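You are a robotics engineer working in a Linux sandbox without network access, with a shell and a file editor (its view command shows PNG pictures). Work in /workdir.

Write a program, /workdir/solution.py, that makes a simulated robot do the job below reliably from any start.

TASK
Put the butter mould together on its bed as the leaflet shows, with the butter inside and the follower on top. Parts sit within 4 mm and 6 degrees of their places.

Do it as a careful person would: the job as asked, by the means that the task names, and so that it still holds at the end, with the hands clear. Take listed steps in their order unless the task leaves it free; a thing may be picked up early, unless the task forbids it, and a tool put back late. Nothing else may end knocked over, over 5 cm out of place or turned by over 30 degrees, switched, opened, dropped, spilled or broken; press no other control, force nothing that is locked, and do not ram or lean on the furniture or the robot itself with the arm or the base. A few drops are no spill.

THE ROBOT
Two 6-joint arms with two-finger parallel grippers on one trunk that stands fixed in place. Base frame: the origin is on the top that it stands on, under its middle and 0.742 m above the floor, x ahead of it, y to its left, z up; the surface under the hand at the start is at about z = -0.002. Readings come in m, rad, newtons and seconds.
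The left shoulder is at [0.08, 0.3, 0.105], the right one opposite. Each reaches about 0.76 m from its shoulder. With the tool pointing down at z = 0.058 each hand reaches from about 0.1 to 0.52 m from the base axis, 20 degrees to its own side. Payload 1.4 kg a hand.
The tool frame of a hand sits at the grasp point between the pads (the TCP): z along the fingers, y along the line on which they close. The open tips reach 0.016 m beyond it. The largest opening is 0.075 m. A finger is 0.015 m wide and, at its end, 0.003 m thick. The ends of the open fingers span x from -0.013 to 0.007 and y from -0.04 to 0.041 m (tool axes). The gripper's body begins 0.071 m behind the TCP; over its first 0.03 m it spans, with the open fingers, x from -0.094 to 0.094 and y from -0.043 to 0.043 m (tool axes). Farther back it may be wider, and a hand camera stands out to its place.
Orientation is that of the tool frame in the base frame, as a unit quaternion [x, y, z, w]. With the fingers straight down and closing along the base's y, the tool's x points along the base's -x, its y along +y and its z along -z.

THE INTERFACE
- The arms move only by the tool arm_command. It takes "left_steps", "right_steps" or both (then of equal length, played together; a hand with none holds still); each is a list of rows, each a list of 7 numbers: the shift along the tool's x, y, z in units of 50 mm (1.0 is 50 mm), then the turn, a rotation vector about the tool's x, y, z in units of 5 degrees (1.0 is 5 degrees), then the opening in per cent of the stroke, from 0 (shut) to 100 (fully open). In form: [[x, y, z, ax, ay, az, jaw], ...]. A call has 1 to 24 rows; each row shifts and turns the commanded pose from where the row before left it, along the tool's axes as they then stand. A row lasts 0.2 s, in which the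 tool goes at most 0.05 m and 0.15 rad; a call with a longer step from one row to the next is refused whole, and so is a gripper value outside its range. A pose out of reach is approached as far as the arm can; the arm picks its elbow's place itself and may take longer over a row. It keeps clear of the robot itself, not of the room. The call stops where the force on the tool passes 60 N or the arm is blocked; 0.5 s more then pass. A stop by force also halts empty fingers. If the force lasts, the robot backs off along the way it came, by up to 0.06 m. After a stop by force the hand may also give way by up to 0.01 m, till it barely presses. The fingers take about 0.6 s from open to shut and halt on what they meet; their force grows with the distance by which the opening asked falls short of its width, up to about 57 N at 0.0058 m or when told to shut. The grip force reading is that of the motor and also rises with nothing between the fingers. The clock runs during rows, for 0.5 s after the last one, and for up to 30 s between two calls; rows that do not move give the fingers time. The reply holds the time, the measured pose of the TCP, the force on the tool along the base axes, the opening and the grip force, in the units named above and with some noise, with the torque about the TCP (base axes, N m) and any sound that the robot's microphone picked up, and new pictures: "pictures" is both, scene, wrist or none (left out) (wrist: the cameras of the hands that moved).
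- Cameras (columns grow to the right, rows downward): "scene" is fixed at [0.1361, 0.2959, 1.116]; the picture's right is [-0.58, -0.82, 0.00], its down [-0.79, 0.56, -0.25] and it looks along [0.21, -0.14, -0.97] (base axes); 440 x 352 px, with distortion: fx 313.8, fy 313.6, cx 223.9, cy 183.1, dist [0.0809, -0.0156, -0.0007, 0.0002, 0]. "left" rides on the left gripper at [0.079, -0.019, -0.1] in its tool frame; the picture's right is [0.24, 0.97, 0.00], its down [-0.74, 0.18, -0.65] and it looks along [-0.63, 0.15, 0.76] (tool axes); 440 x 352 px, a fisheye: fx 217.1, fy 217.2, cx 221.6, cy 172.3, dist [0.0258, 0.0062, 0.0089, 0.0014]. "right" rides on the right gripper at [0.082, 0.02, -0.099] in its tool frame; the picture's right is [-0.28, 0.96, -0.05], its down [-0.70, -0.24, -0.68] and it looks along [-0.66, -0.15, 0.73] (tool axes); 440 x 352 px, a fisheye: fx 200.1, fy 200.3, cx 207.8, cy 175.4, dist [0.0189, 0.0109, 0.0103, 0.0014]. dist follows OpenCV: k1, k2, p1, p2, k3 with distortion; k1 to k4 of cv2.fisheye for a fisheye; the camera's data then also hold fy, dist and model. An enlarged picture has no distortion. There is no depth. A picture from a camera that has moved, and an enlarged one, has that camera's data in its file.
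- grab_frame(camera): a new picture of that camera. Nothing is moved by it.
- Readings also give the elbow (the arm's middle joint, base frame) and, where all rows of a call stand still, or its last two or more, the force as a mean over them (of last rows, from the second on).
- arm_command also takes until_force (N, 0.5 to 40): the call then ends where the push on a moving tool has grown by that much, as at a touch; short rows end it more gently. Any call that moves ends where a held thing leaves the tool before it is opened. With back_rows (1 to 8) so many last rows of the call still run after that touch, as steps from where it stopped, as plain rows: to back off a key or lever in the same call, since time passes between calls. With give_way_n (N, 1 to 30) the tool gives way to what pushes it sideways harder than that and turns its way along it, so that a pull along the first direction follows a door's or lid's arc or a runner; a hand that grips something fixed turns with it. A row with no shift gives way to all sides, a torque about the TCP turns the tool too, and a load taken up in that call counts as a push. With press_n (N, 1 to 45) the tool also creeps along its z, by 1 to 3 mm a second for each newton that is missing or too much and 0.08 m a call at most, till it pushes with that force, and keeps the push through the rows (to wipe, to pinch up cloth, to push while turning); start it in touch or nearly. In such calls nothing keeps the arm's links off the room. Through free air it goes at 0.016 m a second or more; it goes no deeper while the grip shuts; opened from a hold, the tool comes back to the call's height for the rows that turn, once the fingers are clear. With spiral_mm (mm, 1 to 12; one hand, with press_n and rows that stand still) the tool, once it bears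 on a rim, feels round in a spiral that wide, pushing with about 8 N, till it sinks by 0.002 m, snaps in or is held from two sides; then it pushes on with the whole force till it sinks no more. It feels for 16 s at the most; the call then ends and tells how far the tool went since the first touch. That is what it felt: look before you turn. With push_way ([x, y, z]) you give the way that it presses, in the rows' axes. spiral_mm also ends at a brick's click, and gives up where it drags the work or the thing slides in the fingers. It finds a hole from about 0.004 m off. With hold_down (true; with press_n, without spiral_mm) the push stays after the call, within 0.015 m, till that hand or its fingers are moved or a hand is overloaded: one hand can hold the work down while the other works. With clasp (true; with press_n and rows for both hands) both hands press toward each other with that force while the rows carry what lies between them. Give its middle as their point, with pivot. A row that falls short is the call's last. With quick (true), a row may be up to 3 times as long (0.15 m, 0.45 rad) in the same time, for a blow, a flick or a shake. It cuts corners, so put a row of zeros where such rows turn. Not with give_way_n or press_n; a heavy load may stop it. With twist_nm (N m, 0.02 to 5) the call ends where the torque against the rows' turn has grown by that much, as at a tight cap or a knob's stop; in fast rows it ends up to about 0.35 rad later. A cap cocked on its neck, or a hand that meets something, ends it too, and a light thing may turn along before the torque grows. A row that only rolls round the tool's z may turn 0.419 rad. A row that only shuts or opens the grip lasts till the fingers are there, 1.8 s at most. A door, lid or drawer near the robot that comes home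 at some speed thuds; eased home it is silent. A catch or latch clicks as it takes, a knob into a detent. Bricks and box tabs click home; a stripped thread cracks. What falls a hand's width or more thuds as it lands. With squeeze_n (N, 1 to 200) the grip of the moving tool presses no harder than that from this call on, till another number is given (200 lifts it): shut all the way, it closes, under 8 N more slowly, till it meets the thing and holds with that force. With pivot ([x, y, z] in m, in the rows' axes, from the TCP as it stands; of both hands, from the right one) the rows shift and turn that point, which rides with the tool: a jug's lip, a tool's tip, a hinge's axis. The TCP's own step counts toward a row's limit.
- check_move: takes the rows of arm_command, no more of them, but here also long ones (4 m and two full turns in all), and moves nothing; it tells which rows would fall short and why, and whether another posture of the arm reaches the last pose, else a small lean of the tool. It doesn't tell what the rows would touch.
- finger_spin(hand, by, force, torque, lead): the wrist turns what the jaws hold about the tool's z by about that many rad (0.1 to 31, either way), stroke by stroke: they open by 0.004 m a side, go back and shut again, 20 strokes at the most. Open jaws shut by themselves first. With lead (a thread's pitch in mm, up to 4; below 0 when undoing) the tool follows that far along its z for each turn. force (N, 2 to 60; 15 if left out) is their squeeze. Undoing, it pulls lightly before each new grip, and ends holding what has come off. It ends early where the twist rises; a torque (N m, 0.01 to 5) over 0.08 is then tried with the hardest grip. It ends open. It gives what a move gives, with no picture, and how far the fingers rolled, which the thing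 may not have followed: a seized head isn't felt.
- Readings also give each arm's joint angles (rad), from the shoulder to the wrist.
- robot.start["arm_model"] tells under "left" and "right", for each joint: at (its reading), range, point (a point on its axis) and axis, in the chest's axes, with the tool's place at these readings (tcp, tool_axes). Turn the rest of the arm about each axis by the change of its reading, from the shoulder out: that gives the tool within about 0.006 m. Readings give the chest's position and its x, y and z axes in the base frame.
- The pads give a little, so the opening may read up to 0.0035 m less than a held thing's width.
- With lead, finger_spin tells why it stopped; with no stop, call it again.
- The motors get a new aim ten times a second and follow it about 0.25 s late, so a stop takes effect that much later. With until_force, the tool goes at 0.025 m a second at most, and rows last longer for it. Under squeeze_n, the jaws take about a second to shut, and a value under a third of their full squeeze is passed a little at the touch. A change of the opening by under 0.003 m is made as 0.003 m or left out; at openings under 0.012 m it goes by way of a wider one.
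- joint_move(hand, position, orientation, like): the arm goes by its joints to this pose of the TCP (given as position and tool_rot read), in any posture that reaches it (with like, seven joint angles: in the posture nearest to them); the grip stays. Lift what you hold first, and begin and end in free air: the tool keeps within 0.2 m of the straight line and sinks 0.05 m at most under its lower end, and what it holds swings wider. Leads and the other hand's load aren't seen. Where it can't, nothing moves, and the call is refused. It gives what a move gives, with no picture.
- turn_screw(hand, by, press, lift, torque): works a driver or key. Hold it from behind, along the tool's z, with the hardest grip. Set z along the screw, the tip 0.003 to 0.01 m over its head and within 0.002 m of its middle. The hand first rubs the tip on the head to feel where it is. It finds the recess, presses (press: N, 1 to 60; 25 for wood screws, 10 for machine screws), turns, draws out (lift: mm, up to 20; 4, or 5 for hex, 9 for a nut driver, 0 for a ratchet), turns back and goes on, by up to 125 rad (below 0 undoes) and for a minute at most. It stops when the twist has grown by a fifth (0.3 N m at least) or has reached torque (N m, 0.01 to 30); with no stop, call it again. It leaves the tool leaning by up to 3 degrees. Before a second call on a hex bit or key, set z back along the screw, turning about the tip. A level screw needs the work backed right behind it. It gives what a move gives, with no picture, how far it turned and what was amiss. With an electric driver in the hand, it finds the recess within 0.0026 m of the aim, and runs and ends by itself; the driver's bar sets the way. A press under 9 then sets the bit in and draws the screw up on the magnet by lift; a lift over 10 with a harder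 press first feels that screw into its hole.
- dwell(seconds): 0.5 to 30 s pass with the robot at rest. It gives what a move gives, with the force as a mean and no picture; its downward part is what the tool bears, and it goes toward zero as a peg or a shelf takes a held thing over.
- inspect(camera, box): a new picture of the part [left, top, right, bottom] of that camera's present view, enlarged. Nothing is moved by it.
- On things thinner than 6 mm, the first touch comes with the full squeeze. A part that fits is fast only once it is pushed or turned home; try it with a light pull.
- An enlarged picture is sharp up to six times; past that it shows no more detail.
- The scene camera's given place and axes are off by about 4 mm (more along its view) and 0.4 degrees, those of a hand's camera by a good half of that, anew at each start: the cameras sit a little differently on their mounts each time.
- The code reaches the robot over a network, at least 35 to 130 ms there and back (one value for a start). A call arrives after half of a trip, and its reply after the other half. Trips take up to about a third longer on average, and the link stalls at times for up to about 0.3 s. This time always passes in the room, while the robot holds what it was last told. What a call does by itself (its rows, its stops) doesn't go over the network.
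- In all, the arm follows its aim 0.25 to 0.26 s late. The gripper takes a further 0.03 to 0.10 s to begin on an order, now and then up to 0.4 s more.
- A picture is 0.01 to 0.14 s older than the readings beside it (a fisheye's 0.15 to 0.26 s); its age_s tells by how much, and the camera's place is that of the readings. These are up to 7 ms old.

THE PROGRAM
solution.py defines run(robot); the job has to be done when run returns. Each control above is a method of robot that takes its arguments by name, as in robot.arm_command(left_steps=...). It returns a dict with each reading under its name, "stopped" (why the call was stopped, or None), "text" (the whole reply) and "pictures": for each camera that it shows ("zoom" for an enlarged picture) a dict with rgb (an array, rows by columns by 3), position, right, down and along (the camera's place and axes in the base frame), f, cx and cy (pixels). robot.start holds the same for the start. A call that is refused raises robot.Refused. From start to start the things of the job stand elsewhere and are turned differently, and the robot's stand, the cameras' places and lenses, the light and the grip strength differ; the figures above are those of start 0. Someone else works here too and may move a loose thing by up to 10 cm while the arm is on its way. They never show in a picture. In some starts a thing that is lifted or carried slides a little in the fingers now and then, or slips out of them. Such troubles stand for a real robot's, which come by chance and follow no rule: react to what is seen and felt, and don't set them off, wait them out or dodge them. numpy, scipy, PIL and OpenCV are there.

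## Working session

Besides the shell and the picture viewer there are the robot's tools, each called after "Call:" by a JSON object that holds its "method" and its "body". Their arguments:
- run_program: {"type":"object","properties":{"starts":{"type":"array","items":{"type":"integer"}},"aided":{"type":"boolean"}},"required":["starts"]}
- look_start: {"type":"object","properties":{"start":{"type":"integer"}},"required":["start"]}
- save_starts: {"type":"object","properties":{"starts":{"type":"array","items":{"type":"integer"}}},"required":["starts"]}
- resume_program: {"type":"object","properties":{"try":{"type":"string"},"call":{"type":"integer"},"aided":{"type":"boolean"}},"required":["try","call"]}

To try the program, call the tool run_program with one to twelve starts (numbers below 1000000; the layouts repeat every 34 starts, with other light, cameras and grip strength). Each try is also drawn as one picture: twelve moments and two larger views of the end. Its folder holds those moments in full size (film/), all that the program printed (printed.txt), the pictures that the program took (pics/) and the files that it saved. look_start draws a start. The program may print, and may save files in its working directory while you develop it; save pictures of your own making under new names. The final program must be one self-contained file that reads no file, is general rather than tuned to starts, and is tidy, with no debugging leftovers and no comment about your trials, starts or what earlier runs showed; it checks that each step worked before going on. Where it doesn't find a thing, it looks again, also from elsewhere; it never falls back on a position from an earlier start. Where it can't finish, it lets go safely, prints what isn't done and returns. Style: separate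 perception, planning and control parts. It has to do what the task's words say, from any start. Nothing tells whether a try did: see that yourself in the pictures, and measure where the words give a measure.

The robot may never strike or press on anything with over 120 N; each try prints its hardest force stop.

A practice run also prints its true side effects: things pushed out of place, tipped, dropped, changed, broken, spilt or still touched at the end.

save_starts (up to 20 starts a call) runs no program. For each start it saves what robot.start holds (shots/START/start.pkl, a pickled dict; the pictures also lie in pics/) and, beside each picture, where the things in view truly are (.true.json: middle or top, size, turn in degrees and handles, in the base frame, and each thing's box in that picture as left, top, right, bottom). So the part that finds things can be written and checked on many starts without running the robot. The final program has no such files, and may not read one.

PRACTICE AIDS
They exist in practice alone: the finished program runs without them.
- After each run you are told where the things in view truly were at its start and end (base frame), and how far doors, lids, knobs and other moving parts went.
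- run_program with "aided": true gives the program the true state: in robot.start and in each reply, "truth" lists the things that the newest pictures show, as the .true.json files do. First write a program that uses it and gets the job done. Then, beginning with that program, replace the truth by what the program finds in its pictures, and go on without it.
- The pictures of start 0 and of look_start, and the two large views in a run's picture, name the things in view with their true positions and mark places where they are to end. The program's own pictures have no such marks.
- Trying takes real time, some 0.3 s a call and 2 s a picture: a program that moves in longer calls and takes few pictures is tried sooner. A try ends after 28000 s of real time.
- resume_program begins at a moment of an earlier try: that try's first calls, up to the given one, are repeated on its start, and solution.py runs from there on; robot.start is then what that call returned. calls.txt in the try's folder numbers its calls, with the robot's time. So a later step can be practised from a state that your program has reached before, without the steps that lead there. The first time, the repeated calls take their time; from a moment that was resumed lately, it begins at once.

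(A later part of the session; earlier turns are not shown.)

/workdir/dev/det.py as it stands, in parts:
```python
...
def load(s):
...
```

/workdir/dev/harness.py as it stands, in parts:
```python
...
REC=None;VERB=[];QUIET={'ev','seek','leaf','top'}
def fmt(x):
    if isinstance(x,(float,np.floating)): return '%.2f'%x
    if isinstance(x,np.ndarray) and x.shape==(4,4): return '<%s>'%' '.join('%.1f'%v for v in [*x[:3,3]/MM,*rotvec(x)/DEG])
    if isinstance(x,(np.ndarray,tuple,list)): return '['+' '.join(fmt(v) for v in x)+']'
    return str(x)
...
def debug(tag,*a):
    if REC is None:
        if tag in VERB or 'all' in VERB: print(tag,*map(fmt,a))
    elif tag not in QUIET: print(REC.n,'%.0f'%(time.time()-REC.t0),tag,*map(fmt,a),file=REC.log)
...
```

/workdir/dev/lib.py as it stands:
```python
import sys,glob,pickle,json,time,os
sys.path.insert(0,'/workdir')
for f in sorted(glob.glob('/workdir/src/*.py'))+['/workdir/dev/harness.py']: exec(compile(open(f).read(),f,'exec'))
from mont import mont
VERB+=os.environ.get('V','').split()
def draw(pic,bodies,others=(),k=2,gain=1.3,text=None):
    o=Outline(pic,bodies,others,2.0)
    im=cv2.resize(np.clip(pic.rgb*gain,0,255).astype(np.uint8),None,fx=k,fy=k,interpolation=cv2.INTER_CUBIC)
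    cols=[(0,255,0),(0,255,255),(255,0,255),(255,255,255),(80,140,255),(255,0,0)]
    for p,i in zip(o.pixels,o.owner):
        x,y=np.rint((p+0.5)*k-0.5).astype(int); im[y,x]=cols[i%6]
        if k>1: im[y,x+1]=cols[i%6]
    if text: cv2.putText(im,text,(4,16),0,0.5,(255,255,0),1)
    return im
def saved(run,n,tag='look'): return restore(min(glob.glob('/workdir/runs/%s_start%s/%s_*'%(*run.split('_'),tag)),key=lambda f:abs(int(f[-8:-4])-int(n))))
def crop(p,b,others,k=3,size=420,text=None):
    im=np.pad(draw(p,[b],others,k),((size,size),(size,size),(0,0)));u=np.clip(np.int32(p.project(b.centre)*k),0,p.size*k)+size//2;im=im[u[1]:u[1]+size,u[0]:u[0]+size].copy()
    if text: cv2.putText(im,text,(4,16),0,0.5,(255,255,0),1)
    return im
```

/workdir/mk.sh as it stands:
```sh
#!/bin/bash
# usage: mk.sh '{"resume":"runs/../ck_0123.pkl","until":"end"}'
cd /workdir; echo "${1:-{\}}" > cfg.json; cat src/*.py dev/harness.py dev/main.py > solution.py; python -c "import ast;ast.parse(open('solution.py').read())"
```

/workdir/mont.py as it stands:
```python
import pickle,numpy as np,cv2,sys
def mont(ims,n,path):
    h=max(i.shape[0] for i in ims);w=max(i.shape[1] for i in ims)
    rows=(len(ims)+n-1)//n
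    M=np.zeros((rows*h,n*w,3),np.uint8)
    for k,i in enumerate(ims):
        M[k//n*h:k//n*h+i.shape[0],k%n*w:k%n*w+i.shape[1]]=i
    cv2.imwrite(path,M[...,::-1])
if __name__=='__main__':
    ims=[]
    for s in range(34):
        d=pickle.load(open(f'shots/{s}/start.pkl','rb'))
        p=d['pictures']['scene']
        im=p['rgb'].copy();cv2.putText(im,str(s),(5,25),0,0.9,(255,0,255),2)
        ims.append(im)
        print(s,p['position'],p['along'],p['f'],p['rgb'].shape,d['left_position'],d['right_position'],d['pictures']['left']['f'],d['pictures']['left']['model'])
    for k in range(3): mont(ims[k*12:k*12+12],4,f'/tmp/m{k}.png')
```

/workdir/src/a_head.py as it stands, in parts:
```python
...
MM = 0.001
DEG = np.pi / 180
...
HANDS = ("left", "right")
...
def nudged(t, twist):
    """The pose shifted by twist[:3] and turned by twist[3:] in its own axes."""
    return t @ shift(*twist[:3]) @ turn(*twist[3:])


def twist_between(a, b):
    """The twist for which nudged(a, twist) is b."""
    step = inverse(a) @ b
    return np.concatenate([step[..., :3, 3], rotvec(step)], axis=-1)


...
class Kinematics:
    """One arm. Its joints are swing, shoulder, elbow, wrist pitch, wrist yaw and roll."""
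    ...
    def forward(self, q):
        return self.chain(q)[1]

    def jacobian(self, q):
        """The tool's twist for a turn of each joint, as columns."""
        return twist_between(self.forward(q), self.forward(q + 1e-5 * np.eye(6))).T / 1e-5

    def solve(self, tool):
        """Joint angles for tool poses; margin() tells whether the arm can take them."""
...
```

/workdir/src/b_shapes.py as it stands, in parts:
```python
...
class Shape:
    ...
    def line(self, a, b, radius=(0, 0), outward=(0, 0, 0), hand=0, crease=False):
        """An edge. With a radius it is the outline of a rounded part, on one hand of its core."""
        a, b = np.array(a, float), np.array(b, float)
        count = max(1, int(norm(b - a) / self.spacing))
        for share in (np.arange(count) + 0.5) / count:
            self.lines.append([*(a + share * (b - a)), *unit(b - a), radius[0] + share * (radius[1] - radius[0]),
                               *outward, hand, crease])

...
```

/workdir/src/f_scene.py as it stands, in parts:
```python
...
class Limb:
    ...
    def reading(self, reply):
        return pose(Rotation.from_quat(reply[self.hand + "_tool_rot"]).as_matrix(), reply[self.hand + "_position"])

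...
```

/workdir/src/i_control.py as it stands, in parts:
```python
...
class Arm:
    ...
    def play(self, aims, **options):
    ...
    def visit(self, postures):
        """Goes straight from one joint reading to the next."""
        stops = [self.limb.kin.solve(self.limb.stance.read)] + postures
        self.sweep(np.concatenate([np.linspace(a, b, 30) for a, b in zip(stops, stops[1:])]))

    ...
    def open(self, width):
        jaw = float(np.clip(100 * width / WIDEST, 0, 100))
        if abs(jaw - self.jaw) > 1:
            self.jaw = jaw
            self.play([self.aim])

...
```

View /tmp/a.png

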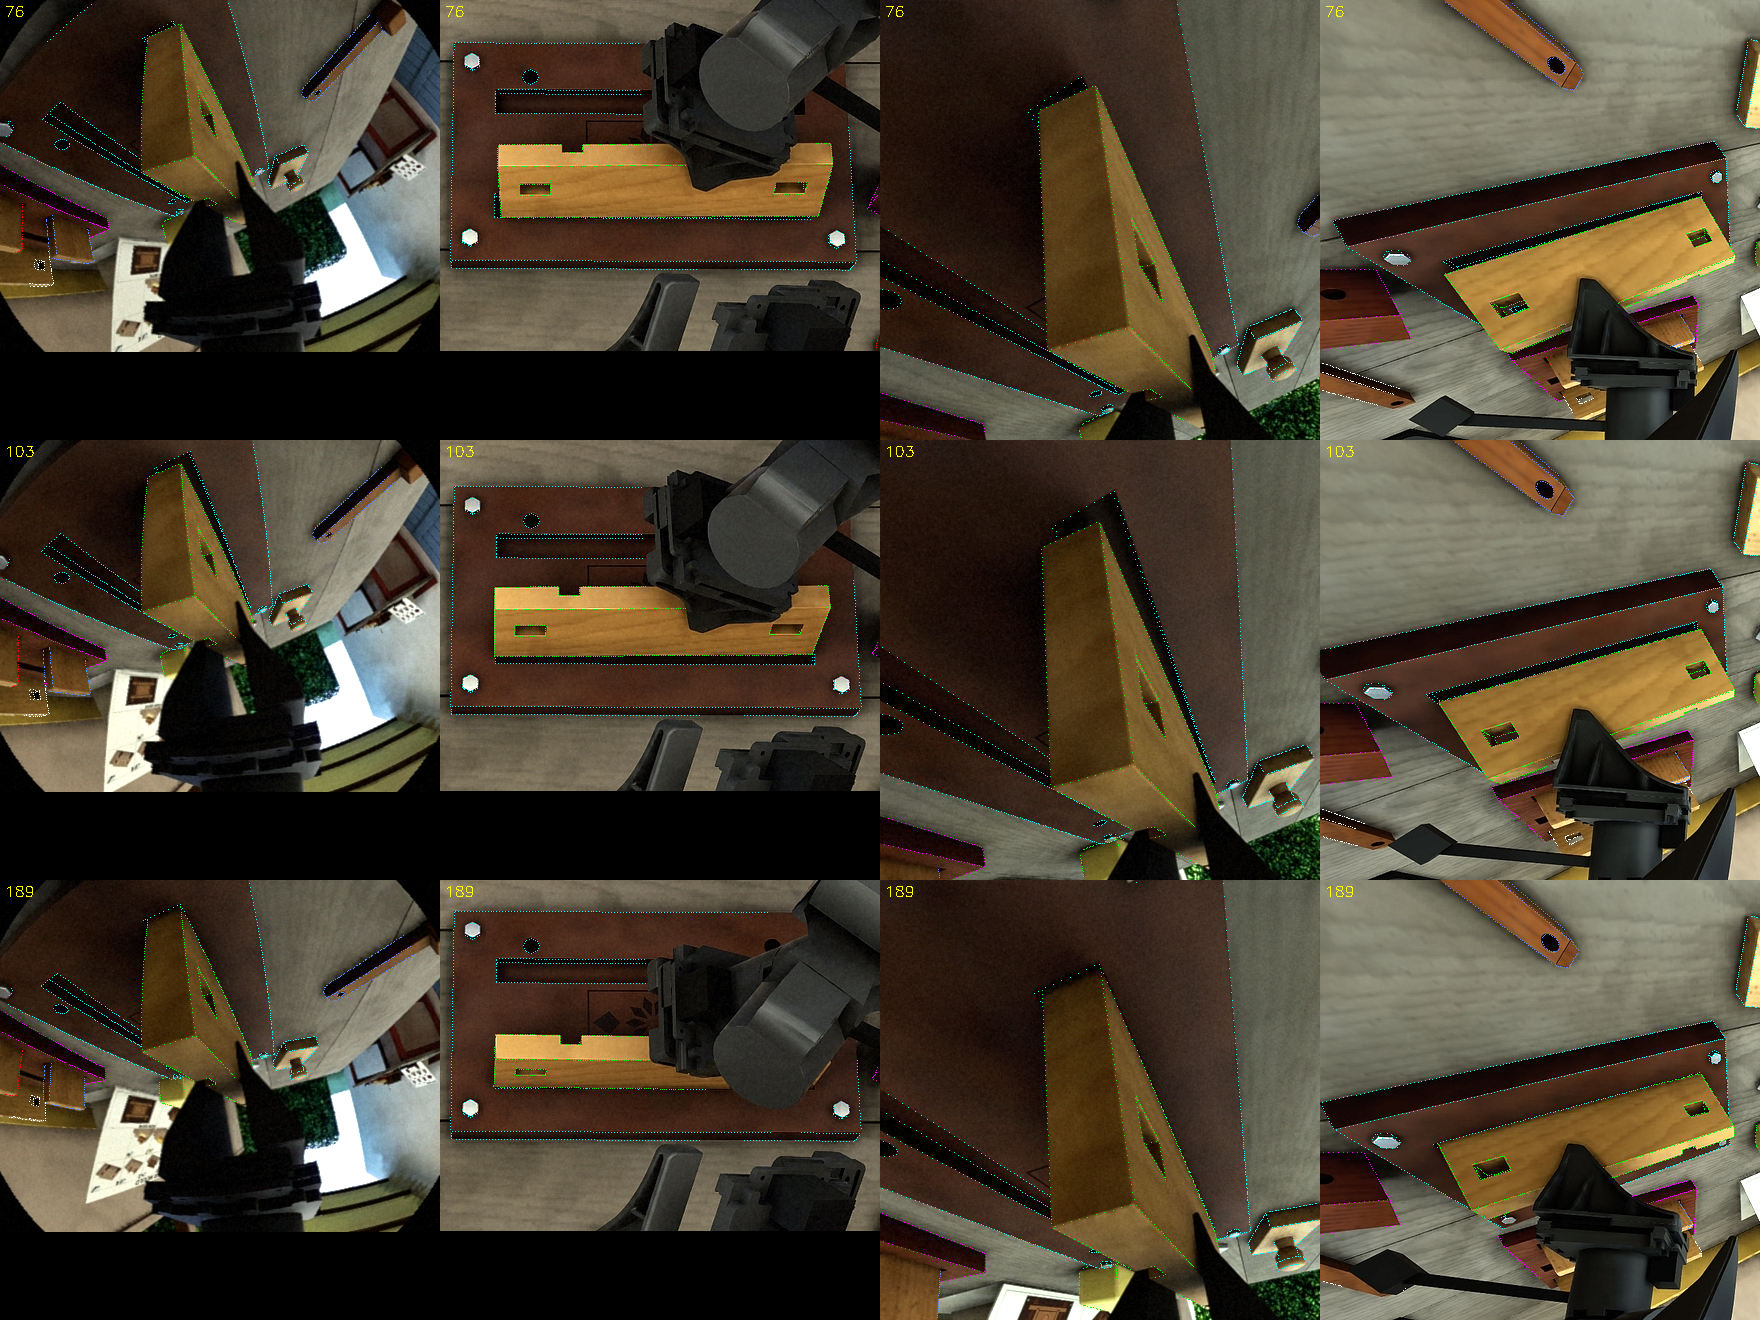

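```bash
cd /workdir && cat dev/h_sag.py; head -c 600 runs/020_start342/calls.txt; cat > dev/h_fric.py <<'EOF'
H=job.hands;out=[];rng=np.random.default_rng(1)
for hand,P in (('left',[(0.0,0.35,1.45,1.3,0,0)]),('right',[(0.3,0.55,1.1,1.0,0.2,0.3)])):
    limb=H.limbs[hand];arm=H.arms[limb];kin=limb.kin
    for p in P:
        p=np.array(p);arm.visit([p]);e=np.zeros(6)
        for i in range(70):
            e=0.6*e+rng.normal(size=6)*0.75*DEG
            q0=kin.solve(limb.reading(REC.last));a=kin.forward(p+e)
            if i%10==9: a=arm.aim
            arm.play([a,a])
            r=REC.last
            out.append((hand,q0,kin.solve(a),kin.solve(limb.reading(r)),r[hand+'_joint angles'],r[hand+'_wrist_force'],r[hand+'_torque']))
pickle.dump(out,open('fric.pkl','wb'))
EOF
./mk.sh '{"hook":"h_fric.py","nosurvey":1,"steps":0}'; python - <<'EOF'
exec(open('/workdir/dev/lib.py').read())
for h,p in (('left',(0.0,0.35,1.45,1.3,0,0)),('right',(0.3,0.55,1.1,1.0,0.2,0.3))): print(fmt(Kinematics(h).forward(np.array(p))))
EOF
```

```text
import numpy as np
H=job.hands;rb=REC.r;data=[]
H_cmd={h:l.stance.read.copy() for h,l in H.limbs.items()}
orig=rb.arm_command
def patched(**k):
    r=orig(**k)
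    for h in HANDS:
        rows=k.get(h+'_steps')
        if rows:
            for row in rows: H_cmd[h]=nudged(H_cmd[h],np.array(row[:6])*Arm.ROW_UNITS)
            data.append((h,H_cmd[h].copy(),H.limbs[h].reading(r),H.limbs[h].load,r['stopped'],r['text'],len(rows)))
            if r['stopped']: H_cmd[h]=H.limbs[h].reading(r)
            pickle.dump(data,open('sag.pkl','wb'))
    return r
rb.arm_command=patched
if not cfg.get('resume'): H.survey()
job.looks=0
1 4.3 s arm_command
2 4.4 s inspect
3 9.9 s arm_command
4 11.1 s arm_command
5 11.2 s inspect
6 11.3 s grab_frame
7 11.4 s inspect
8 11.5 s inspect
9 11.7 s inspect
10 11.8 s inspect
11 11.9 s inspect
12 12.0 s inspect
13 12.1 s inspect
14 12.2 s inspect
15 12.4 s inspect
16 12.5 s grab_frame
17 12.6 s inspect
18 12.7 s inspect
19 12.9 s inspect
20 13.0 s inspect
21 13.1 s inspect
22 13.2 s inspect
23 13.3 s inspect
24 13.4 s inspect
25 13.6 s inspect
26 13.7 s grab_frame
27 13.8 s inspect
28 14.0 s inspect
29 14.1 s inspect
30 14.2 s inspect
31 14.4 s inspect
32 14.5 s inspect
33 19.0 s arm_c<388.7 300.0 113.9 0.0 177.6 0.0>
<527.3 -176.6 139.4 3.8 149.8 -3.3>
```

Call:
{"method": "run_program", "body": {"starts": [342,346,340], "aided": true}}

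```text
start 342: the program crashed; ended at 146 s after 142 calls; force stops 0; side effects: none; picture: runs/021_start342/film.png
truly, at the start (base frame, m): long mould side middle [0.378, -0.191, 0.037], turned 174.0 degrees; short mould end middle [0.444, -0.131, 0.033], turned 171.0 degrees; tie bar middle [0.403, 0.258, 0.009], turned -137.0 degrees; brass pin middle [0.255, 0.202, 0.004], turned 169.0 degrees; long mould side middle [0.372, -0.244, 0.037], turned 174.0 degrees; short mould end middle [0.327, -0.118, 0.033], turned 172.0 degrees; tie bar middle [0.148, -0.039, 0.009], turned 179.0 degrees; brass pin middle [0.1, 0.003, 0.004], turned -3.0 degrees; butter pat middle [0.679, -0.047, 0.025], turned -175.0 degrees; knobbed follower middle [0.642, 0.185, 0.025], turned -9.0 degrees; board holder middle [0.379, -0.184, 0.006], turned 174.0 degrees; pin holder middle [0.209, 0.082, 0.02], turned 155.0 degrees; marble slab middle [0.696, 0.046, 0.0], turned 144.0 degrees; butter mould leaflet middle [0.821, -0.248, 0.127], turned -176.0 degrees
truly, at the end (base frame, m): long mould side middle [0.378, -0.191, 0.037], turned 174.0 degrees; short mould end middle [0.444, -0.131, 0.033], turned 171.0 degrees; tie bar middle [0.403, 0.258, 0.009], turned -137.0 degrees; brass pin middle [0.255, 0.202, 0.004], turned 169.0 degrees; long mould side middle [0.372, -0.244, 0.037], turned 174.0 degrees; short mould end middle [0.327, -0.118, 0.033], turned 172.0 degrees; tie bar middle [0.148, -0.039, 0.009], turned 179.0 degrees; brass pin middle [0.1, 0.003, 0.004], turned -3.0 degrees; butter pat middle [0.679, -0.047, 0.025], turned -175.0 degrees; knobbed follower middle [0.642, 0.185, 0.025], turned -9.0 degrees; board holder middle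 [0.379, -0.184, 0.006], turned 174.0 degrees; butter mould leaflet middle [0.821, -0.248, 0.127], turned -176.0 degrees; pin holder middle [0.209, 0.082, 0.02], turned 155.0 degrees; marble slab middle [0.696, 0.046, 0.0], turned 144.0 degrees
Not in place: side, end, bar, pin, butter, follower.
Traceback (most recent call last):
  File "solution.py", line 2809, in run
    job.finish();report(job)
                 ~~~~~~^^^^^
  File "solution.py", line 2788, in report
    debug('END',S.bed.local,S.kit.scale,*o)
                ^^^^^^^^^^^
AttributeError: 'NoneType' object has no attribute 'local'

start 346: the program crashed; ended at 146 s after 142 calls; force stops 0; side effects: none; picture: runs/021_start346/film.png
truly, at the start (base frame, m): long mould side middle [0.528, -0.018, 0.035], turned -138.0 degrees; short mould end middle [0.528, 0.059, 0.031], turned 44.0 degrees; tie bar middle [0.32, -0.062, 0.011], turned -121.0 degrees; brass pin middle [0.428, 0.318, 0.006], turned -93.0 degrees; long mould side middle [0.559, -0.053, 0.035], turned -138.0 degrees; short mould end middle [0.451, -0.009, 0.031], turned 42.0 degrees; tie bar middle [0.22, 0.255, 0.011], turned 134.0 degrees; brass pin middle [0.113, 0.121, 0.006], turned 57.0 degrees; butter pat middle [0.58, 0.253, 0.027], turned 151.0 degrees; knobbed follower middle [0.345, 0.435, 0.024], turned -77.0 degrees; marble slab middle [0.537, 0.308, 0.004], turned -112.0 degrees; buttermilk jug middle [0.376, -0.496, 0.105], turned 65.0 degrees; board holder middle [0.524, -0.014, 0.008], turned -138.0 degrees; pin holder middle [0.055, 0.11, 0.015], turned -114.0 degrees; butter mould leaflet middle [0.811, 0.267, 0.136], turned -128.0 degrees
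truly, at the end (base frame, m): long mould side middle [0.528, -0.018, 0.035], turned -138.0 degrees; short mould end middle [0.528, 0.059, 0.031], turned 44.0 degrees; tie bar middle [0.32, -0.062, 0.011], turned -121.0 degrees; brass pin middle [0.428, 0.318, 0.006], turned -93.0 degrees; long mould side middle [0.559, -0.053, 0.035], turned -138.0 degrees; short mould end middle [0.451, -0.009, 0.031], turned 42.0 degrees; tie bar middle [0.22, 0.255, 0.011], turned 134.0 degrees; brass pin middle [0.113, 0.121, 0.006], turned 57.0 degrees; butter pat middle [0.58, 0.253, 0.027], turned 151.0 degrees; knobbed follower middle [0.345, 0.435, 0.024], turned -77.0 degrees; marble slab middle [0.537, 0.308, 0.004], turned -112.0 degrees; board holder middle [0.524, -0.014, 0.008], turned -138.0 degrees; buttermilk jug middle [0.376, -0.496, 0.105], turned 65.0 degrees; pin holder middle [0.055, 0.11, 0.015], turned -114.0 degrees; butter mould leaflet middle [0.811, 0.267, 0.136], turned -128.0 degrees
Not in place: side, end, bar, pin, butter, follower.
Traceback (most recent call last):
  File "solution.py", line 2809, in run
    job.finish();report(job)
                 ~~~~~~^^^^^
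  File "solution.py", line 2788, in report
    debug('END',S.bed.local,S.kit.scale,*o)
                ^^^^^^^^^^^
AttributeError: 'NoneType' object has no attribute 'local'

start 340: the program crashed; ended at 143 s after 142 calls; force stops 0; side effects: none; picture: runs/021_start340/film.png
truly, at the start (base frame, m): long mould side middle [0.53, 0.126, 0.035], turned -115.0 degrees; short mould end middle [0.498, 0.201, 0.031], turned 65.0 degrees; tie bar middle [0.141, -0.07, 0.009], turned -106.0 degrees; brass pin middle [0.285, 0.277, 0.004], turned 179.0 degrees; long mould side middle [0.575, 0.105, 0.035], turned -115.0 degrees; short mould end middle [0.452, 0.103, 0.031], turned 65.0 degrees; tie bar middle [0.257, 0.051, 0.009], turned 103.0 degrees; brass pin middle [0.113, 0.034, 0.005], turned -179.0 degrees; butter pat middle [0.61, 0.346, 0.028], turned -19.0 degrees; knobbed follower middle [0.464, 0.41, 0.024], turned 131.0 degrees; buttermilk jug middle [0.3, -0.432, 0.103], turned 82.0 degrees; marble slab middle [0.583, 0.341, 0.002], turned -124.0 degrees; board holder middle [0.525, 0.128, 0.007], turned -115.0 degrees; pin holder middle [0.157, 0.131, 0.019], turned -155.0 degrees
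truly, at the end (base frame, m): long mould side middle [0.53, 0.126, 0.035], turned -115.0 degrees; short mould end middle [0.498, 0.201, 0.031], turned 65.0 degrees; tie bar middle [0.141, -0.07, 0.009], turned -106.0 degrees; brass pin middle [0.285, 0.277, 0.004], turned 179.0 degrees; long mould side middle [0.575, 0.105, 0.035], turned -115.0 degrees; short mould end middle [0.452, 0.103, 0.031], turned 65.0 degrees; tie bar middle [0.257, 0.051, 0.009], turned 103.0 degrees; brass pin middle [0.113, 0.034, 0.005], turned -179.0 degrees; butter pat middle [0.61, 0.346, 0.028], turned -19.0 degrees; knobbed follower middle [0.464, 0.41, 0.024], turned 131.0 degrees; marble slab middle [0.583, 0.341, 0.002], turned -124.0 degrees; board holder middle [0.525, 0.128, 0.007], turned -115.0 degrees; pin holder middle [0.157, 0.131, 0.019], turned -155.0 degrees; buttermilk jug middle [0.3, -0.432, 0.103], turned 82.0 degrees
Not in place: side, end, bar, pin, butter, follower.
Traceback (most recent call last):
  File "solution.py", line 2809, in run
    job.finish();report(job)
                 ~~~~~~^^^^^
  File "solution.py", line 2788, in report
    debug('END',S.bed.local,S.kit.scale,*o)
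                ^^^^^^^^^^^
AttributeError: 'NoneType' object has no attribute 'local'
```

```bash
cd /workdir && python -c "import matplotlib; print(matplotlib.__version__)"; cat > dev/fric.py <<'EOF'
import pickle,numpy as np,cv2,sys,glob
rows=[]
for f in sorted(glob.glob('runs/%s_start*/fric.pkl'%sys.argv[1])):
    D=pickle.load(open(f,'rb'));row=[]
    for j in range(6):
        im=np.full((300,300,3),255,np.uint8)
        for g in range(-2,3):
            cv2.line(im,(150+60*g,0),(150+60*g,300),(220,220,220));cv2.line(im,(0,150+60*g),(300,150+60*g),(220,220,220))
        for h,q0,a,q1,*_ in D:
            x,y=np.degrees([a[j]-q0[j],q1[j]-q0[j]]);cv2.circle(im,(int(150+60*x),int(150-60*y)),2,(255,0,0) if h=='left' else (0,0,255),-1)
        cv2.putText(im,f[14:17]+' j%d'%j,(4,16),0,0.5,(0,0,0));row.append(im)
    rows.append(np.hstack(row))
cv2.imwrite('/tmp/a.png',np.vstack(rows))
EOF
python dev/fric.py 021
```

```text
Traceback (most recent call last):
  File "<string>", line 1, in <module>
    import matplotlib; print(matplotlib.__version__)
    ^^^^^^^^^^^^^^^^^
ModuleNotFoundError: No module named 'matplotlib'
```

View /tmp/a.png

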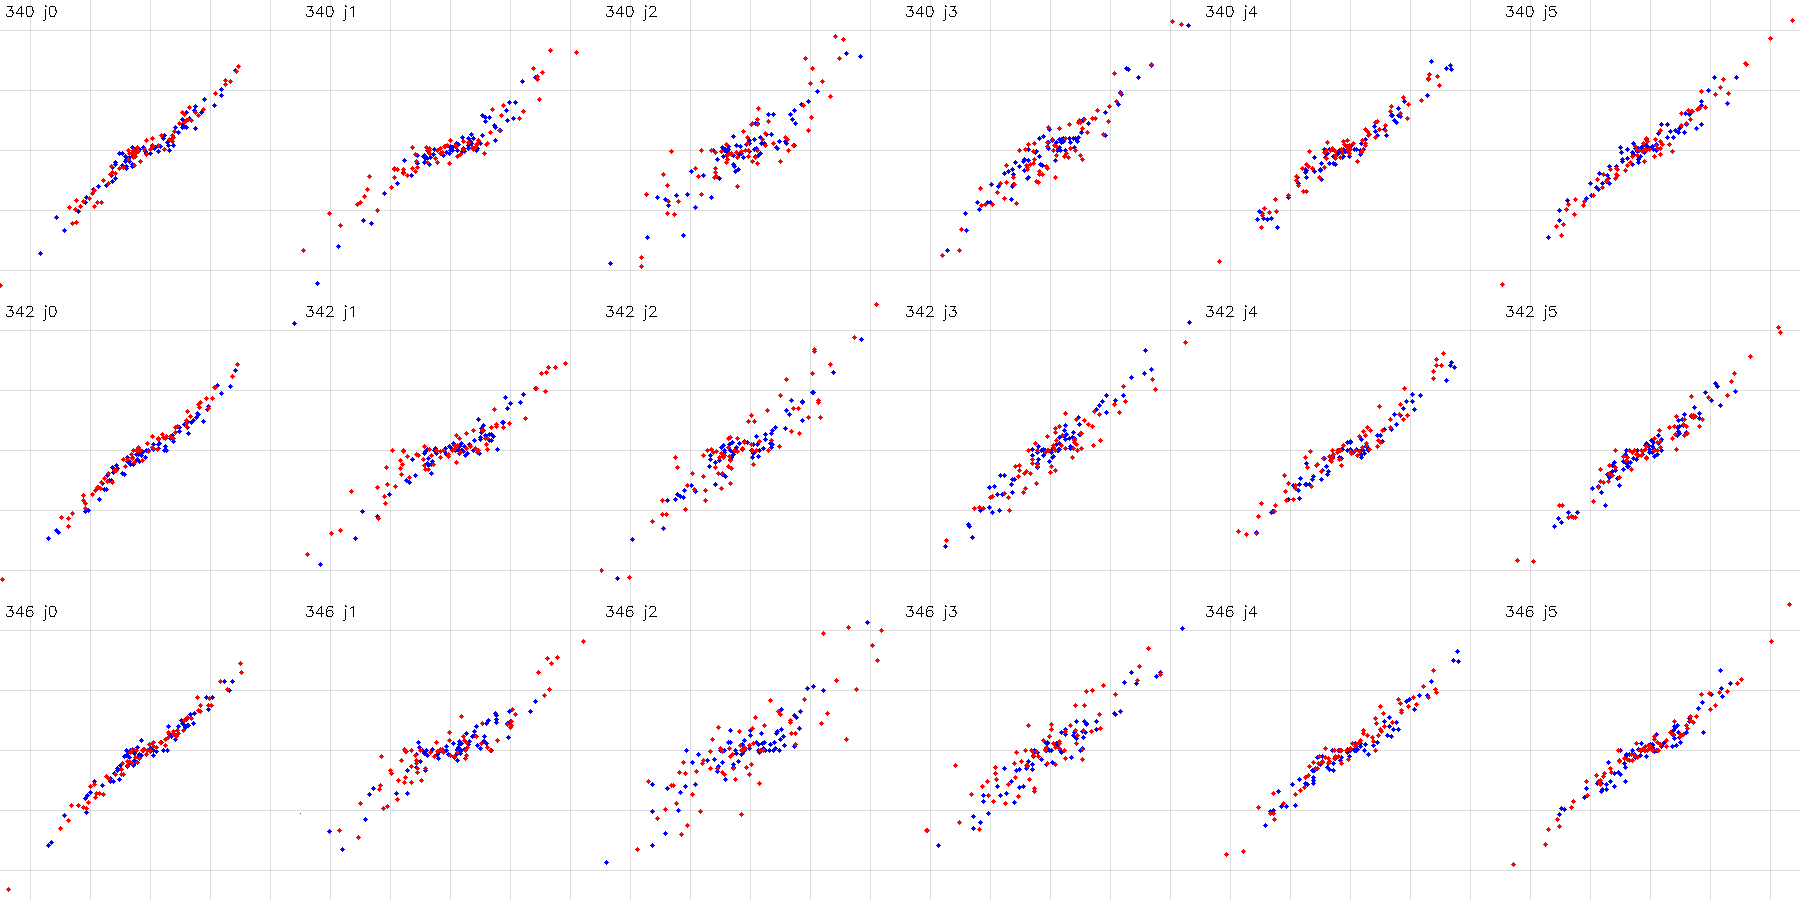

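```bash
cd /workdir && sed -i "s/    job.finish();report(job)/    job.finish()\n    if job.scene.bed: report(job)/" dev/main.py && cat > /tmp/f.py <<'EOF'
exec(open('/workdir/dev/lib.py').read())
for f in sorted(glob.glob('runs/021_start*/fric.pkl')):
  for hand in HANDS:
    D=[d for d in pickle.load(open(f,'rb')) if d[0]==hand];kin=Kinematics(hand)
    q0,a,q1=(np.array([d[k] for d in D]) for k in (1,2,3));J=np.array([d[4] for d in D])
    if f.endswith('340/fric.pkl') and hand=='left':
        print(np.round(J[:3],4),np.round(q1[:3],4))
    x=(a-q0)/DEG;y=(q1-q0)/DEG;P=[];res=[]
    for j in range(6):
        m=lambda p:(x[:,j]-p[1])-np.clip((x[:,j]-p[1])*p[2],-p[0],p[0])-y[:,j]
        p=optimize.least_squares(m,[.3,0,.8]).x;P.append(p);res.append(m(p))
    res=np.array(res).T;Jc=kin.jacobian(q1.mean(0));R=kin.forward(q1.mean(0))[:3,:3]
    c=(res*DEG)@Jc.T
    print(f[14:17],hand,'F',np.array(P)[:,0],'b',np.array(P)[:,1],'res',res.std(0),'cart',(c[:,:3]@R.T).std(0)/MM,c[:,3:].std(0)/DEG,'still',y[9::10].std(0))
    print('   corr12,13,23',np.corrcoef(res.T)[[1,1,2],[2,3,3]],'auto',np.array([np.corrcoef(res[1:,j],res[:-1,j])[0,1] for j in range(6)]))
EOF
python /tmp/f.py
```

```text
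[[-0.    0.36  0.    1.45  1.28  1.56 -0.  ]
 [ 0.    0.36  0.    1.46  1.29  1.56 -0.01]
 [ 0.01  0.36  0.    1.45  1.3   1.56 -0.  ]] [[ 0.    0.36  1.45  1.28  0.01  0.  ]
 [-0.    0.36  1.45  1.29  0.01  0.01]
 [-0.01  0.36  1.45  1.3   0.01  0.  ]]
340 left F [0.2  0.3  0.29 0.21 0.24 0.24] b [-0.04  0.   -0.06  0.01 -0.03 -0.1 ] res [0.1  0.12 0.21 0.15 0.12 0.13] cart [0.58 0.52 0.65] [0.11 0.13 0.12] still [0.04 0.05 0.22 0.08 0.   0.05]
   corr12,13,23 [-0.68  0.53 -0.77] auto [ 0.22  0.02  0.18  0.18  0.15 -0.01]
340 right F [0.16 0.48 0.37 0.2  0.24 0.18] b [-0.05 -0.1  -0.2   0.06 -0.09 -0.05] res [0.1  0.16 0.33 0.23 0.13 0.11] cart [0.77 0.72 1.5 ] [0.13 0.22 0.12] still [0.05 0.06 0.08 0.08 0.11 0.09]
   corr12,13,23 [-0.53  0.5  -0.74] auto [ 0.28  0.12  0.16  0.08 -0.01 -0.09]
342 left F [0.19 0.31 0.23 0.14 0.23 0.19] b [ 0.03  0.04 -0.11  0.02  0.04 -0.04] res [0.08 0.13 0.14 0.13 0.1  0.13] cart [0.34 0.46 0.51] [0.1  0.15 0.12] still [0.02 0.03 0.03 0.04 0.04 0.03]
   corr12,13,23 [-0.69  0.7  -0.81] auto [ 0.08 -0.25 -0.15 -0.1  -0.08 -0.05]
342 right F [0.17 0.48 0.27 0.44 0.27 0.23] b [-0.07 -0.06 -0.22  0.11 -0.1  -0.05] res [0.08 0.17 0.31 0.2  0.15 0.14] cart [0.63 0.58 1.15] [0.14 0.19 0.13] still [0.01 0.01 0.02 0.01 0.01 0.  ]
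   corr12,13,23 [-0.72  0.69 -0.78] auto [ 0.14 -0.02  0.1   0.03  0.06  0.02]
346 left F [0.19 0.4  0.38 0.22 0.26 0.21] b [-0.02  0.01 -0.15  0.09  0.03 -0.03] res [0.1  0.15 0.22 0.16 0.11 0.14] cart [0.77 0.55 0.87] [0.11 0.23 0.14] still [0. 0. 0. 0. 0. 0.]
   corr12,13,23 [-0.47  0.48 -0.55] auto [ 0.07 -0.01  0.24  0.13 -0.05  0.04]
346 right F [0.16 0.48 0.49 0.64 0.25 0.27] b [-0.02 -0.03 -0.08 -0.08 -0.05 -0.07] res [0.09 0.24 0.39 0.28 0.14 0.1 ] cart [0.71 0.64 1.27] [0.15 0.2  0.12] still [0.   0.01 0.04 0.02 0.01 0.04]
   corr12,13,23 [-0.78  0.69 -0.85] auto [ 0.28  0.05  0.11  0.01 -0.07 -0.17]
```

```bash
cd /workdir && cat > dev/h_fric.py <<'EOF'
H=job.hands;out=[];rng=np.random.default_rng(1);F=np.array([.2,.42,.33,.22,.25,.21])*DEG
hand='right';limb=H.limbs[hand];arm=H.arms[limb];kin=limb.kin
p=np.array((0.3,0.55,1.1,1.0,0.2,0.3));arm.visit([p]);T0=kin.forward(p)
for mode in ('plain','ff','ffslow','dither','dither2','ramp'):
    for i in range(26):
        T=nudged(T0,rng.normal(size=6)*np.array([2*MM]*3+[.3*DEG]*3));qt=kin.solve(T)
        q0=kin.solve(limb.reading(REC.last));s=np.tanh((qt-q0)/(0.15*DEG))
        if mode=='plain': A=[qt,qt]
        if mode=='ff': A=[qt+F*s]*2
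        if mode=='ffslow': A=list(np.linspace(kin.solve(arm.aim),qt+F*s,5)[1:])+[qt+F*s]
        if mode=='dither': A=[qt+F*s*k for k in (2,-2,1.6,-1.2,.8,-.4,0)]
        if mode=='dither2': A=[qt+F*s*k for k in (1.5,1.5,-1.1,-1.1,.8,.8,0)]
        if mode=='ramp': qt=p+i*0.12*DEG*np.array([1,-1,1,1,1,1]);A=[qt,qt]
        arm.play(list(kin.forward(np.array(A))))
        out.append((mode,q0,qt,kin.solve(limb.reading(REC.last))))
pickle.dump(out,open('fric.pkl','wb'))
for mode in dict.fromkeys(o[0] for o in out):
    D=[o for o in out if o[0]==mode][6*(mode=='ramp'):];a,b=(kin.forward(np.array([d[k] for d in D])) for k in (2,3))
    debug('RES',mode,(a-b)[:,:3,3].mean(0)/MM,(a-b)[:,:3,3].std(0)/MM,twist_between(a,b)[:,3:].std(0)/DEG,np.array([d[2]-d[3] for d in D]).mean(0)/DEG)
EOF
echo
```

```text
(no output)
```

Call:
{"method": "run_program", "body": {"starts": [342,346], "aided": true}}

```text
start 342: the program crashed; ended at 229 s after 157 calls; force stops 0; side effects: none; picture: runs/022_start342/film.png
truly, at the start (base frame, m): long mould side middle [0.378, -0.191, 0.037], turned 174.0 degrees; short mould end middle [0.444, -0.131, 0.033], turned 171.0 degrees; tie bar middle [0.403, 0.258, 0.009], turned -137.0 degrees; brass pin middle [0.255, 0.202, 0.004], turned 169.0 degrees; long mould side middle [0.372, -0.244, 0.037], turned 174.0 degrees; short mould end middle [0.327, -0.118, 0.033], turned 172.0 degrees; tie bar middle [0.148, -0.039, 0.009], turned 179.0 degrees; brass pin middle [0.1, 0.003, 0.004], turned -3.0 degrees; butter pat middle [0.679, -0.047, 0.025], turned -175.0 degrees; knobbed follower middle [0.642, 0.185, 0.025], turned -9.0 degrees; board holder middle [0.379, -0.184, 0.006], turned 174.0 degrees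; pin holder middle [0.209, 0.082, 0.02], turned 155.0 degrees; marble slab middle [0.696, 0.046, 0.0], turned 144.0 degrees; butter mould leaflet middle [0.821, -0.248, 0.127], turned -176.0 degrees
truly, at the end (base frame, m): long mould side middle [0.378, -0.191, 0.037], turned 174.0 degrees; short mould end middle [0.444, -0.131, 0.033], turned 171.0 degrees; tie bar middle [0.403, 0.258, 0.009], turned -137.0 degrees; brass pin middle [0.255, 0.202, 0.004], turned 169.0 degrees; long mould side middle [0.372, -0.244, 0.037], turned 174.0 degrees; short mould end middle [0.327, -0.118, 0.033], turned 172.0 degrees; tie bar middle [0.148, -0.039, 0.009], turned 179.0 degrees; brass pin middle [0.1, 0.003, 0.004], turned -3.0 degrees; butter pat middle [0.679, -0.047, 0.025], turned -175.0 degrees; knobbed follower middle [0.642, 0.185, 0.025], turned -9.0 degrees; board holder middle [0.379, -0.184, 0.006], turned 174.0 degrees; pin holder middle [0.209, 0.082, 0.02], turned 155.0 degrees; marble slab middle [0.696, 0.046, 0.0], turned 144.0 degrees; butter mould leaflet middle [0.821, -0.248, 0.127], turned -176.0 degrees
Not in place: side, end, bar, pin, butter, follower.
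Traceback (most recent call last):
  File "solution.py", line 2809, in run
    job.finish();report(job)
                 ~~~~~~^^^^^
  File "solution.py", line 2788, in report
    debug('END',S.bed.local,S.kit.scale,*o)
                ^^^^^^^^^^^
AttributeError: 'NoneType' object has no attribute 'local'

start 346: the program crashed; ended at 229 s after 157 calls; force stops 0; side effects: none; picture: runs/022_start346/film.png
truly, at the start (base frame, m): long mould side middle [0.528, -0.018, 0.035], turned -138.0 degrees; short mould end middle [0.528, 0.059, 0.031], turned 44.0 degrees; tie bar middle [0.32, -0.062, 0.011], turned -121.0 degrees; brass pin middle [0.428, 0.318, 0.006], turned -93.0 degrees; long mould side middle [0.559, -0.053, 0.035], turned -138.0 degrees; short mould end middle [0.451, -0.009, 0.031], turned 42.0 degrees; tie bar middle [0.22, 0.255, 0.011], turned 134.0 degrees; brass pin middle [0.113, 0.121, 0.006], turned 57.0 degrees; butter pat middle [0.58, 0.253, 0.027], turned 151.0 degrees; knobbed follower middle [0.345, 0.435, 0.024], turned -77.0 degrees; marble slab middle [0.537, 0.308, 0.004], turned -112.0 degrees; buttermilk jug middle [0.376, -0.496, 0.105], turned 65.0 degrees; board holder middle [0.524, -0.014, 0.008], turned -138.0 degrees; pin holder middle [0.055, 0.11, 0.015], turned -114.0 degrees; butter mould leaflet middle [0.811, 0.267, 0.136], turned -128.0 degrees
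truly, at the end (base frame, m): long mould side middle [0.528, -0.018, 0.035], turned -138.0 degrees; short mould end middle [0.528, 0.059, 0.031], turned 44.0 degrees; tie bar middle [0.32, -0.062, 0.011], turned -121.0 degrees; brass pin middle [0.428, 0.318, 0.006], turned -93.0 degrees; long mould side middle [0.559, -0.053, 0.035], turned -138.0 degrees; short mould end middle [0.451, -0.009, 0.031], turned 42.0 degrees; tie bar middle [0.22, 0.255, 0.011], turned 134.0 degrees; brass pin middle [0.113, 0.121, 0.006], turned 57.0 degrees; butter pat middle [0.58, 0.253, 0.027], turned 151.0 degrees; knobbed follower middle [0.345, 0.435, 0.024], turned -77.0 degrees; marble slab middle [0.537, 0.308, 0.004], turned -112.0 degrees; board holder middle [0.524, -0.014, 0.008], turned -138.0 degrees; buttermilk jug middle [0.376, -0.496, 0.105], turned 65.0 degrees; pin holder middle [0.055, 0.11, 0.015], turned -114.0 degrees; butter mould leaflet middle [0.811, 0.267, 0.136], turned -128.0 degrees
Not in place: side, end, bar, pin, butter, follower.
Traceback (most recent call last):
  File "solution.py", line 2809, in run
    job.finish();report(job)
                 ~~~~~~^^^^^
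  File "solution.py", line 2788, in report
    debug('END',S.bed.local,S.kit.scale,*o)
                ^^^^^^^^^^^
AttributeError: 'NoneType' object has no attribute 'local'
```

```bash
cd /workdir && grep -h RES runs/022_*/log.txt; tail -28 runs/022_start342/log.txt | grep aim
```

```text
157 176 RES plain [0.21 0.20 1.15] [0.67 0.67 1.93] [0.15 0.27 0.19] [-0.03 -0.09 -0.08 -0.01 -0.15 -0.04]
157 176 RES ff [0.15 -0.50 0.97] [0.55 0.51 1.22] [0.12 0.20 0.12] [-0.09 -0.11 -0.02 -0.00 -0.08 -0.05]
157 176 RES ffslow [0.05 -1.00 0.13] [0.56 0.67 0.96] [0.13 0.17 0.17] [-0.16 -0.23 0.37 -0.29 -0.15 -0.14]
157 176 RES dither [-0.55 -1.28 0.25] [0.46 0.45 0.84] [0.13 0.10 0.09] [-0.19 -0.47 0.72 -0.45 -0.23 -0.15]
157 176 RES dither2 [-1.15 -1.53 -0.03] [0.33 0.65 1.29] [0.15 0.12 0.10] [-0.21 -0.65 1.06 -0.59 -0.27 -0.15]
157 176 RES ramp [-2.05 -0.96 2.24] [0.54 0.36 0.42] [0.13 0.11 0.08] [-0.02 -0.73 0.66 -0.10 0.03 0.02]
157 177 RES plain [0.42 0.42 1.36] [0.81 0.98 1.83] [0.19 0.28 0.20] [0.03 -0.03 -0.21 0.04 -0.02 -0.00]
157 177 RES ff [-0.55 0.06 1.15] [0.61 0.52 0.97] [0.10 0.19 0.14] [0.02 -0.26 0.17 -0.05 -0.01 -0.00]
157 177 RES ffslow [-0.02 -0.43 1.13] [0.49 0.58 1.06] [0.14 0.15 0.14] [-0.04 -0.17 0.05 -0.04 -0.01 -0.11]
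157 177 RES dither [-0.19 -0.42 0.82] [0.36 0.54 0.96] [0.09 0.13 0.11] [-0.05 -0.21 0.18 -0.11 -0.03 -0.08]
157 177 RES dither2 [0.18 -0.44 0.61] [0.34 0.71 1.10] [0.13 0.14 0.11] [-0.07 -0.14 0.12 -0.14 -0.07 -0.11]
157 177 RES ramp [-0.31 -1.39 3.24] [0.70 0.23 0.72] [0.13 0.12 0.11] [-0.06 -0.22 -0.35 0.43 0.26 0.05]
136 160 aim right 2 [-0.08 -0.77 0.85 -0.22 0.08 0.22]
137 161 aim right 2 [-0.04 -0.90 0.97 -0.38 0.19 0.00]
138 161 aim right 2 [0.04 -0.89 0.98 -0.20 0.09 -0.09]
139 162 aim right 2 [-0.09 -0.88 0.90 -0.21 -0.03 0.05]
140 163 aim right 2 [-0.02 -0.92 1.01 -0.17 0.06 0.12]
141 164 aim right 2 [0.06 -0.77 0.72 -0.17 0.24 0.17]
142 165 aim right 2 [0.02 -0.74 0.68 -0.09 0.21 0.28]
143 165 aim right 2 [-0.12 -0.79 0.64 -0.30 -0.20 -0.02]
144 166 aim right 2 [-0.08 -0.79 0.57 -0.03 -0.17 -0.07]
145 167 aim right 2 [-0.08 -0.89 0.80 -0.06 -0.11 -0.06]
146 168 aim right 2 [-0.10 -0.82 0.90 -0.15 -0.05 -0.07]
147 169 aim right 2 [-0.01 -0.36 0.05 0.36 0.05 0.02]
148 169 aim right 2 [0.07 -0.37 0.02 0.51 0.16 0.11]
149 170 aim right 2 [-0.12 -0.67 0.59 -0.30 -0.13 -0.06]
150 171 aim right 2 [-0.01 -0.71 0.85 -0.32 -0.08 -0.05]
151 172 aim right 2 [0.08 -0.83 0.82 -0.29 0.02 0.13]
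152 173 aim right 2 [0.04 -0.56 0.36 0.02 0.17 0.08]
153 173 aim right 2 [0.10 -0.61 0.37 0.17 0.27 0.15]
154 174 aim right 2 [-0.11 -0.83 0.93 -0.50 -0.13 -0.12]
155 175 aim right 2 [-0.01 -0.95 1.01 -0.33 0.10 -0.04]
156 176 aim right 2 [-0.08 -0.63 0.49 -0.09 0.04 -0.08]
157 176 aim right 2 [0.02 -0.63 0.42 0.09 0.15 0.02]
```

```bash
cd /workdir && for s in 341 342 346; do for h in left right; do echo $s $h; grep " aim $h " runs/020_start$s/log.txt | tr -d '[]' | awk '{n++;for(i=6;i<=11;i++)s[i]+=$i; if(n==40){printf "%d:",$1;for(i=6;i<=11;i++){printf " %.2f",s[i]/n;s[i]=0};printf " |";n=0}}END{print ""}'; done; done; awk '$1>=690 && $1<=724' runs/020_start342/log.txt | grep -E " (glide|ease|wiggle|look|shut|placed) " | cut -c1-150; awk '$1>=1040 && $1<=1054' runs/020_start342/log.txt | grep -E " (aim|glide|look) " | cut -c1-150
```

```text
341 left
185: 0.14 0.14 0.02 0.28 -0.13 0.11 |253: 0.09 0.15 -0.17 0.47 0.38 0.10 |313: -0.05 0.03 -0.21 0.12 0.44 -0.09 |435: 0.07 0.04 -0.15 0.18 0.06 0.03 |503: 0.13 0.13 -0.24 -0.02 -0.34 0.11 |617: 0.08 0.33 -0.61 0.11 -0.21 0.01 |685: -0.30 -0.06 -0.31 -0.01 0.28 -0.30 |785: -0.06 0.09 -0.03 0.08 0.00 -0.02 |
341 right
103: 0.02 -0.04 -0.04 -0.60 -0.26 0.06 |377: -0.03 0.03 -0.04 -0.05 -0.66 0.04 |682: -0.27 0.07 0.05 0.12 -0.33 -0.15 |
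342 left
342: 0.02 0.12 -0.41 0.13 0.23 -0.03 |489: 0.08 0.24 -0.66 -0.04 0.41 -0.12 |556: -0.07 0.32 -0.44 0.51 0.23 -0.34 |626: -0.30 0.19 -0.68 0.01 0.02 -0.36 |698: -0.18 1.81 -3.87 1.70 0.35 -0.37 |758: 0.05 10.90 -22.84 13.13 3.00 -0.36 |825: 0.95 3.14 -7.35 4.08 1.61 0.36 |892: 1.02 3.08 -7.08 4.10 1.68 0.49 |960: 1.17 1.46 -5.09 3.83 1.40 0.16 |
342 right
112: -0.05 0.04 0.10 -0.15 0.03 -0.06 |173: -0.08 0.01 0.21 -0.18 0.19 -0.17 |225: -0.06 0.16 0.23 0.39 0.17 -0.04 |394: 0.00 -0.23 0.20 -0.04 -0.05 0.13 |663: 0.05 -0.11 -0.09 0.18 -0.17 0.16 |1082: -7.38 4.50 0.45 -4.26 -6.99 16.92 |
346 left
226: 0.05 0.03 0.15 0.19 0.34 0.12 |294: 0.14 0.06 -0.17 0.22 0.21 0.04 |408: 0.13 0.09 -0.03 0.14 0.44 -0.00 |471: 0.13 0.21 -0.02 0.02 -0.23 0.20 |536: 0.25 0.08 -0.22 -0.06 0.19 0.24 |
346 right
101: 0.09 -0.17 0.40 0.19 -0.27 0.09 |332: -0.02 0.06 0.03 0.11 -0.19 0.02 |618: 0.14 0.15 -0.20 0.03 -0.02 0.04 |
693 888 look pin held 4 0.41 395 0.46 0.95 all 0.54 body [-12.11 0.01 -3.48 0.35 24.15 0.23] hand [-1.26 0.06 -0.64 -0.10 -0.08 0.02]
699 898 glide [20.24 -26.52 19.97 -0.50 -0.03 0.00] [6.00 -6.00 8.00 -1.50 -0.17 0.53] [0.40 -0.80 -0.80]
705 906 glide [16.07 -25.43 5.77 -0.86 0.23 0.05] [6.00 -6.00 8.00 -1.50 1.34 -0.37] [-1.90 2.50 0.10]
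709 909 look pin held 4 0.46 343 0.55 0.97 all 0.57 body [-0.69 0.08 0.34 0.81 4.45 0.30] hand [0.81 -0.28 0.60 -0.01 0.03 -0.06]
715 919 glide [16.84 -30.17 5.38 -0.32 1.63 0.03] [6.00 -6.00 8.00 -1.50 1.50 0.10] [-0.40 1.20 1.50]
716 921 ease 1 5 [3.13 -10.10 -1.48 -0.32 2.86 0.12] [3.13 -6.00 -1.48 -0.32 1.50 0.12] [0.50 -1.70 3.50]
717 926 wiggle [3.13 -11.20 -1.88 -0.94 3.10 -0.16] [1.90 -2.70 4.30]
722 931 look pin held 4 0.45 361 0.51 0.96 all 0.56 body [-0.14 -0.17 0.14 -1.20 1.24 0.01] hand [-1.10 0.53 0.29 -0.04 -0.11 0.02]
722 931 placed pin False [-13.35 -46.42 15.69] 7.99
723 933 glide [23.54 -37.54 23.54 -0.83 2.63 -0.29] [0.00 0.00 0.00 0.00 0.00 0.00] [0.60 0.70 0.00]
1040 1379 look pin  4 0.61 566 0.76 1.00 all 0.63 body [0.81 0.16 0.28 0.11 0.04 0.15] hand [-0.39 -1.17 0.69 0.18 -0.18 0.28]
1041 1380 aim right 1 [0.39 -0.03 -0.21 0.38 0.14 0.46]
1042 1381 aim right 3 [-0.01 0.11 0.21 -0.20 -0.01 -0.01]
1043 1382 aim right 2 [-0.37 0.15 0.46 -0.64 -0.30 -0.36]
1043 1382 glide [-0.10 -0.28 -1.78 0.14 0.38 -0.15] [0.30 -0.78 -2.38 -0.02 0.33 -0.04] [-0.10 0.70 1.40]
1047 1387 look pin  4 0.63 571 0.72 1.00 all 0.65 body [0.01 0.12 0.02 0.00 0.04 0.04] hand [-0.50 -0.43 0.09 0.08 -0.03 0.01]
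1048 1388 aim right 4 [-2.62 1.19 6.59 -8.21 0.12 -2.47]
1049 1389 aim right 2 [-4.67 1.29 8.60 -10.69 0.44 -4.38]
1050 1390 aim right 2 [-4.87 1.41 8.27 -10.35 0.47 -4.42]
1051 1390 aim right 2 [-4.81 1.09 8.23 -10.33 0.52 -4.42]
1052 1391 aim right 2 [-4.80 1.02 8.39 -10.41 0.52 -4.53]
1053 1392 aim right 2 [-4.76 1.02 8.41 -10.41 0.54 -4.59]
1053 1392 glide [0.75 -12.25 -25.63 -0.03 0.02 0.11] [6.00 -6.00 -8.00 0.21 0.80 -0.27] [-1.20 0.00 0.20]
1054 1393 aim left 3 [-0.71 2.10 -4.34 0.80 0.84 -2.01]
```

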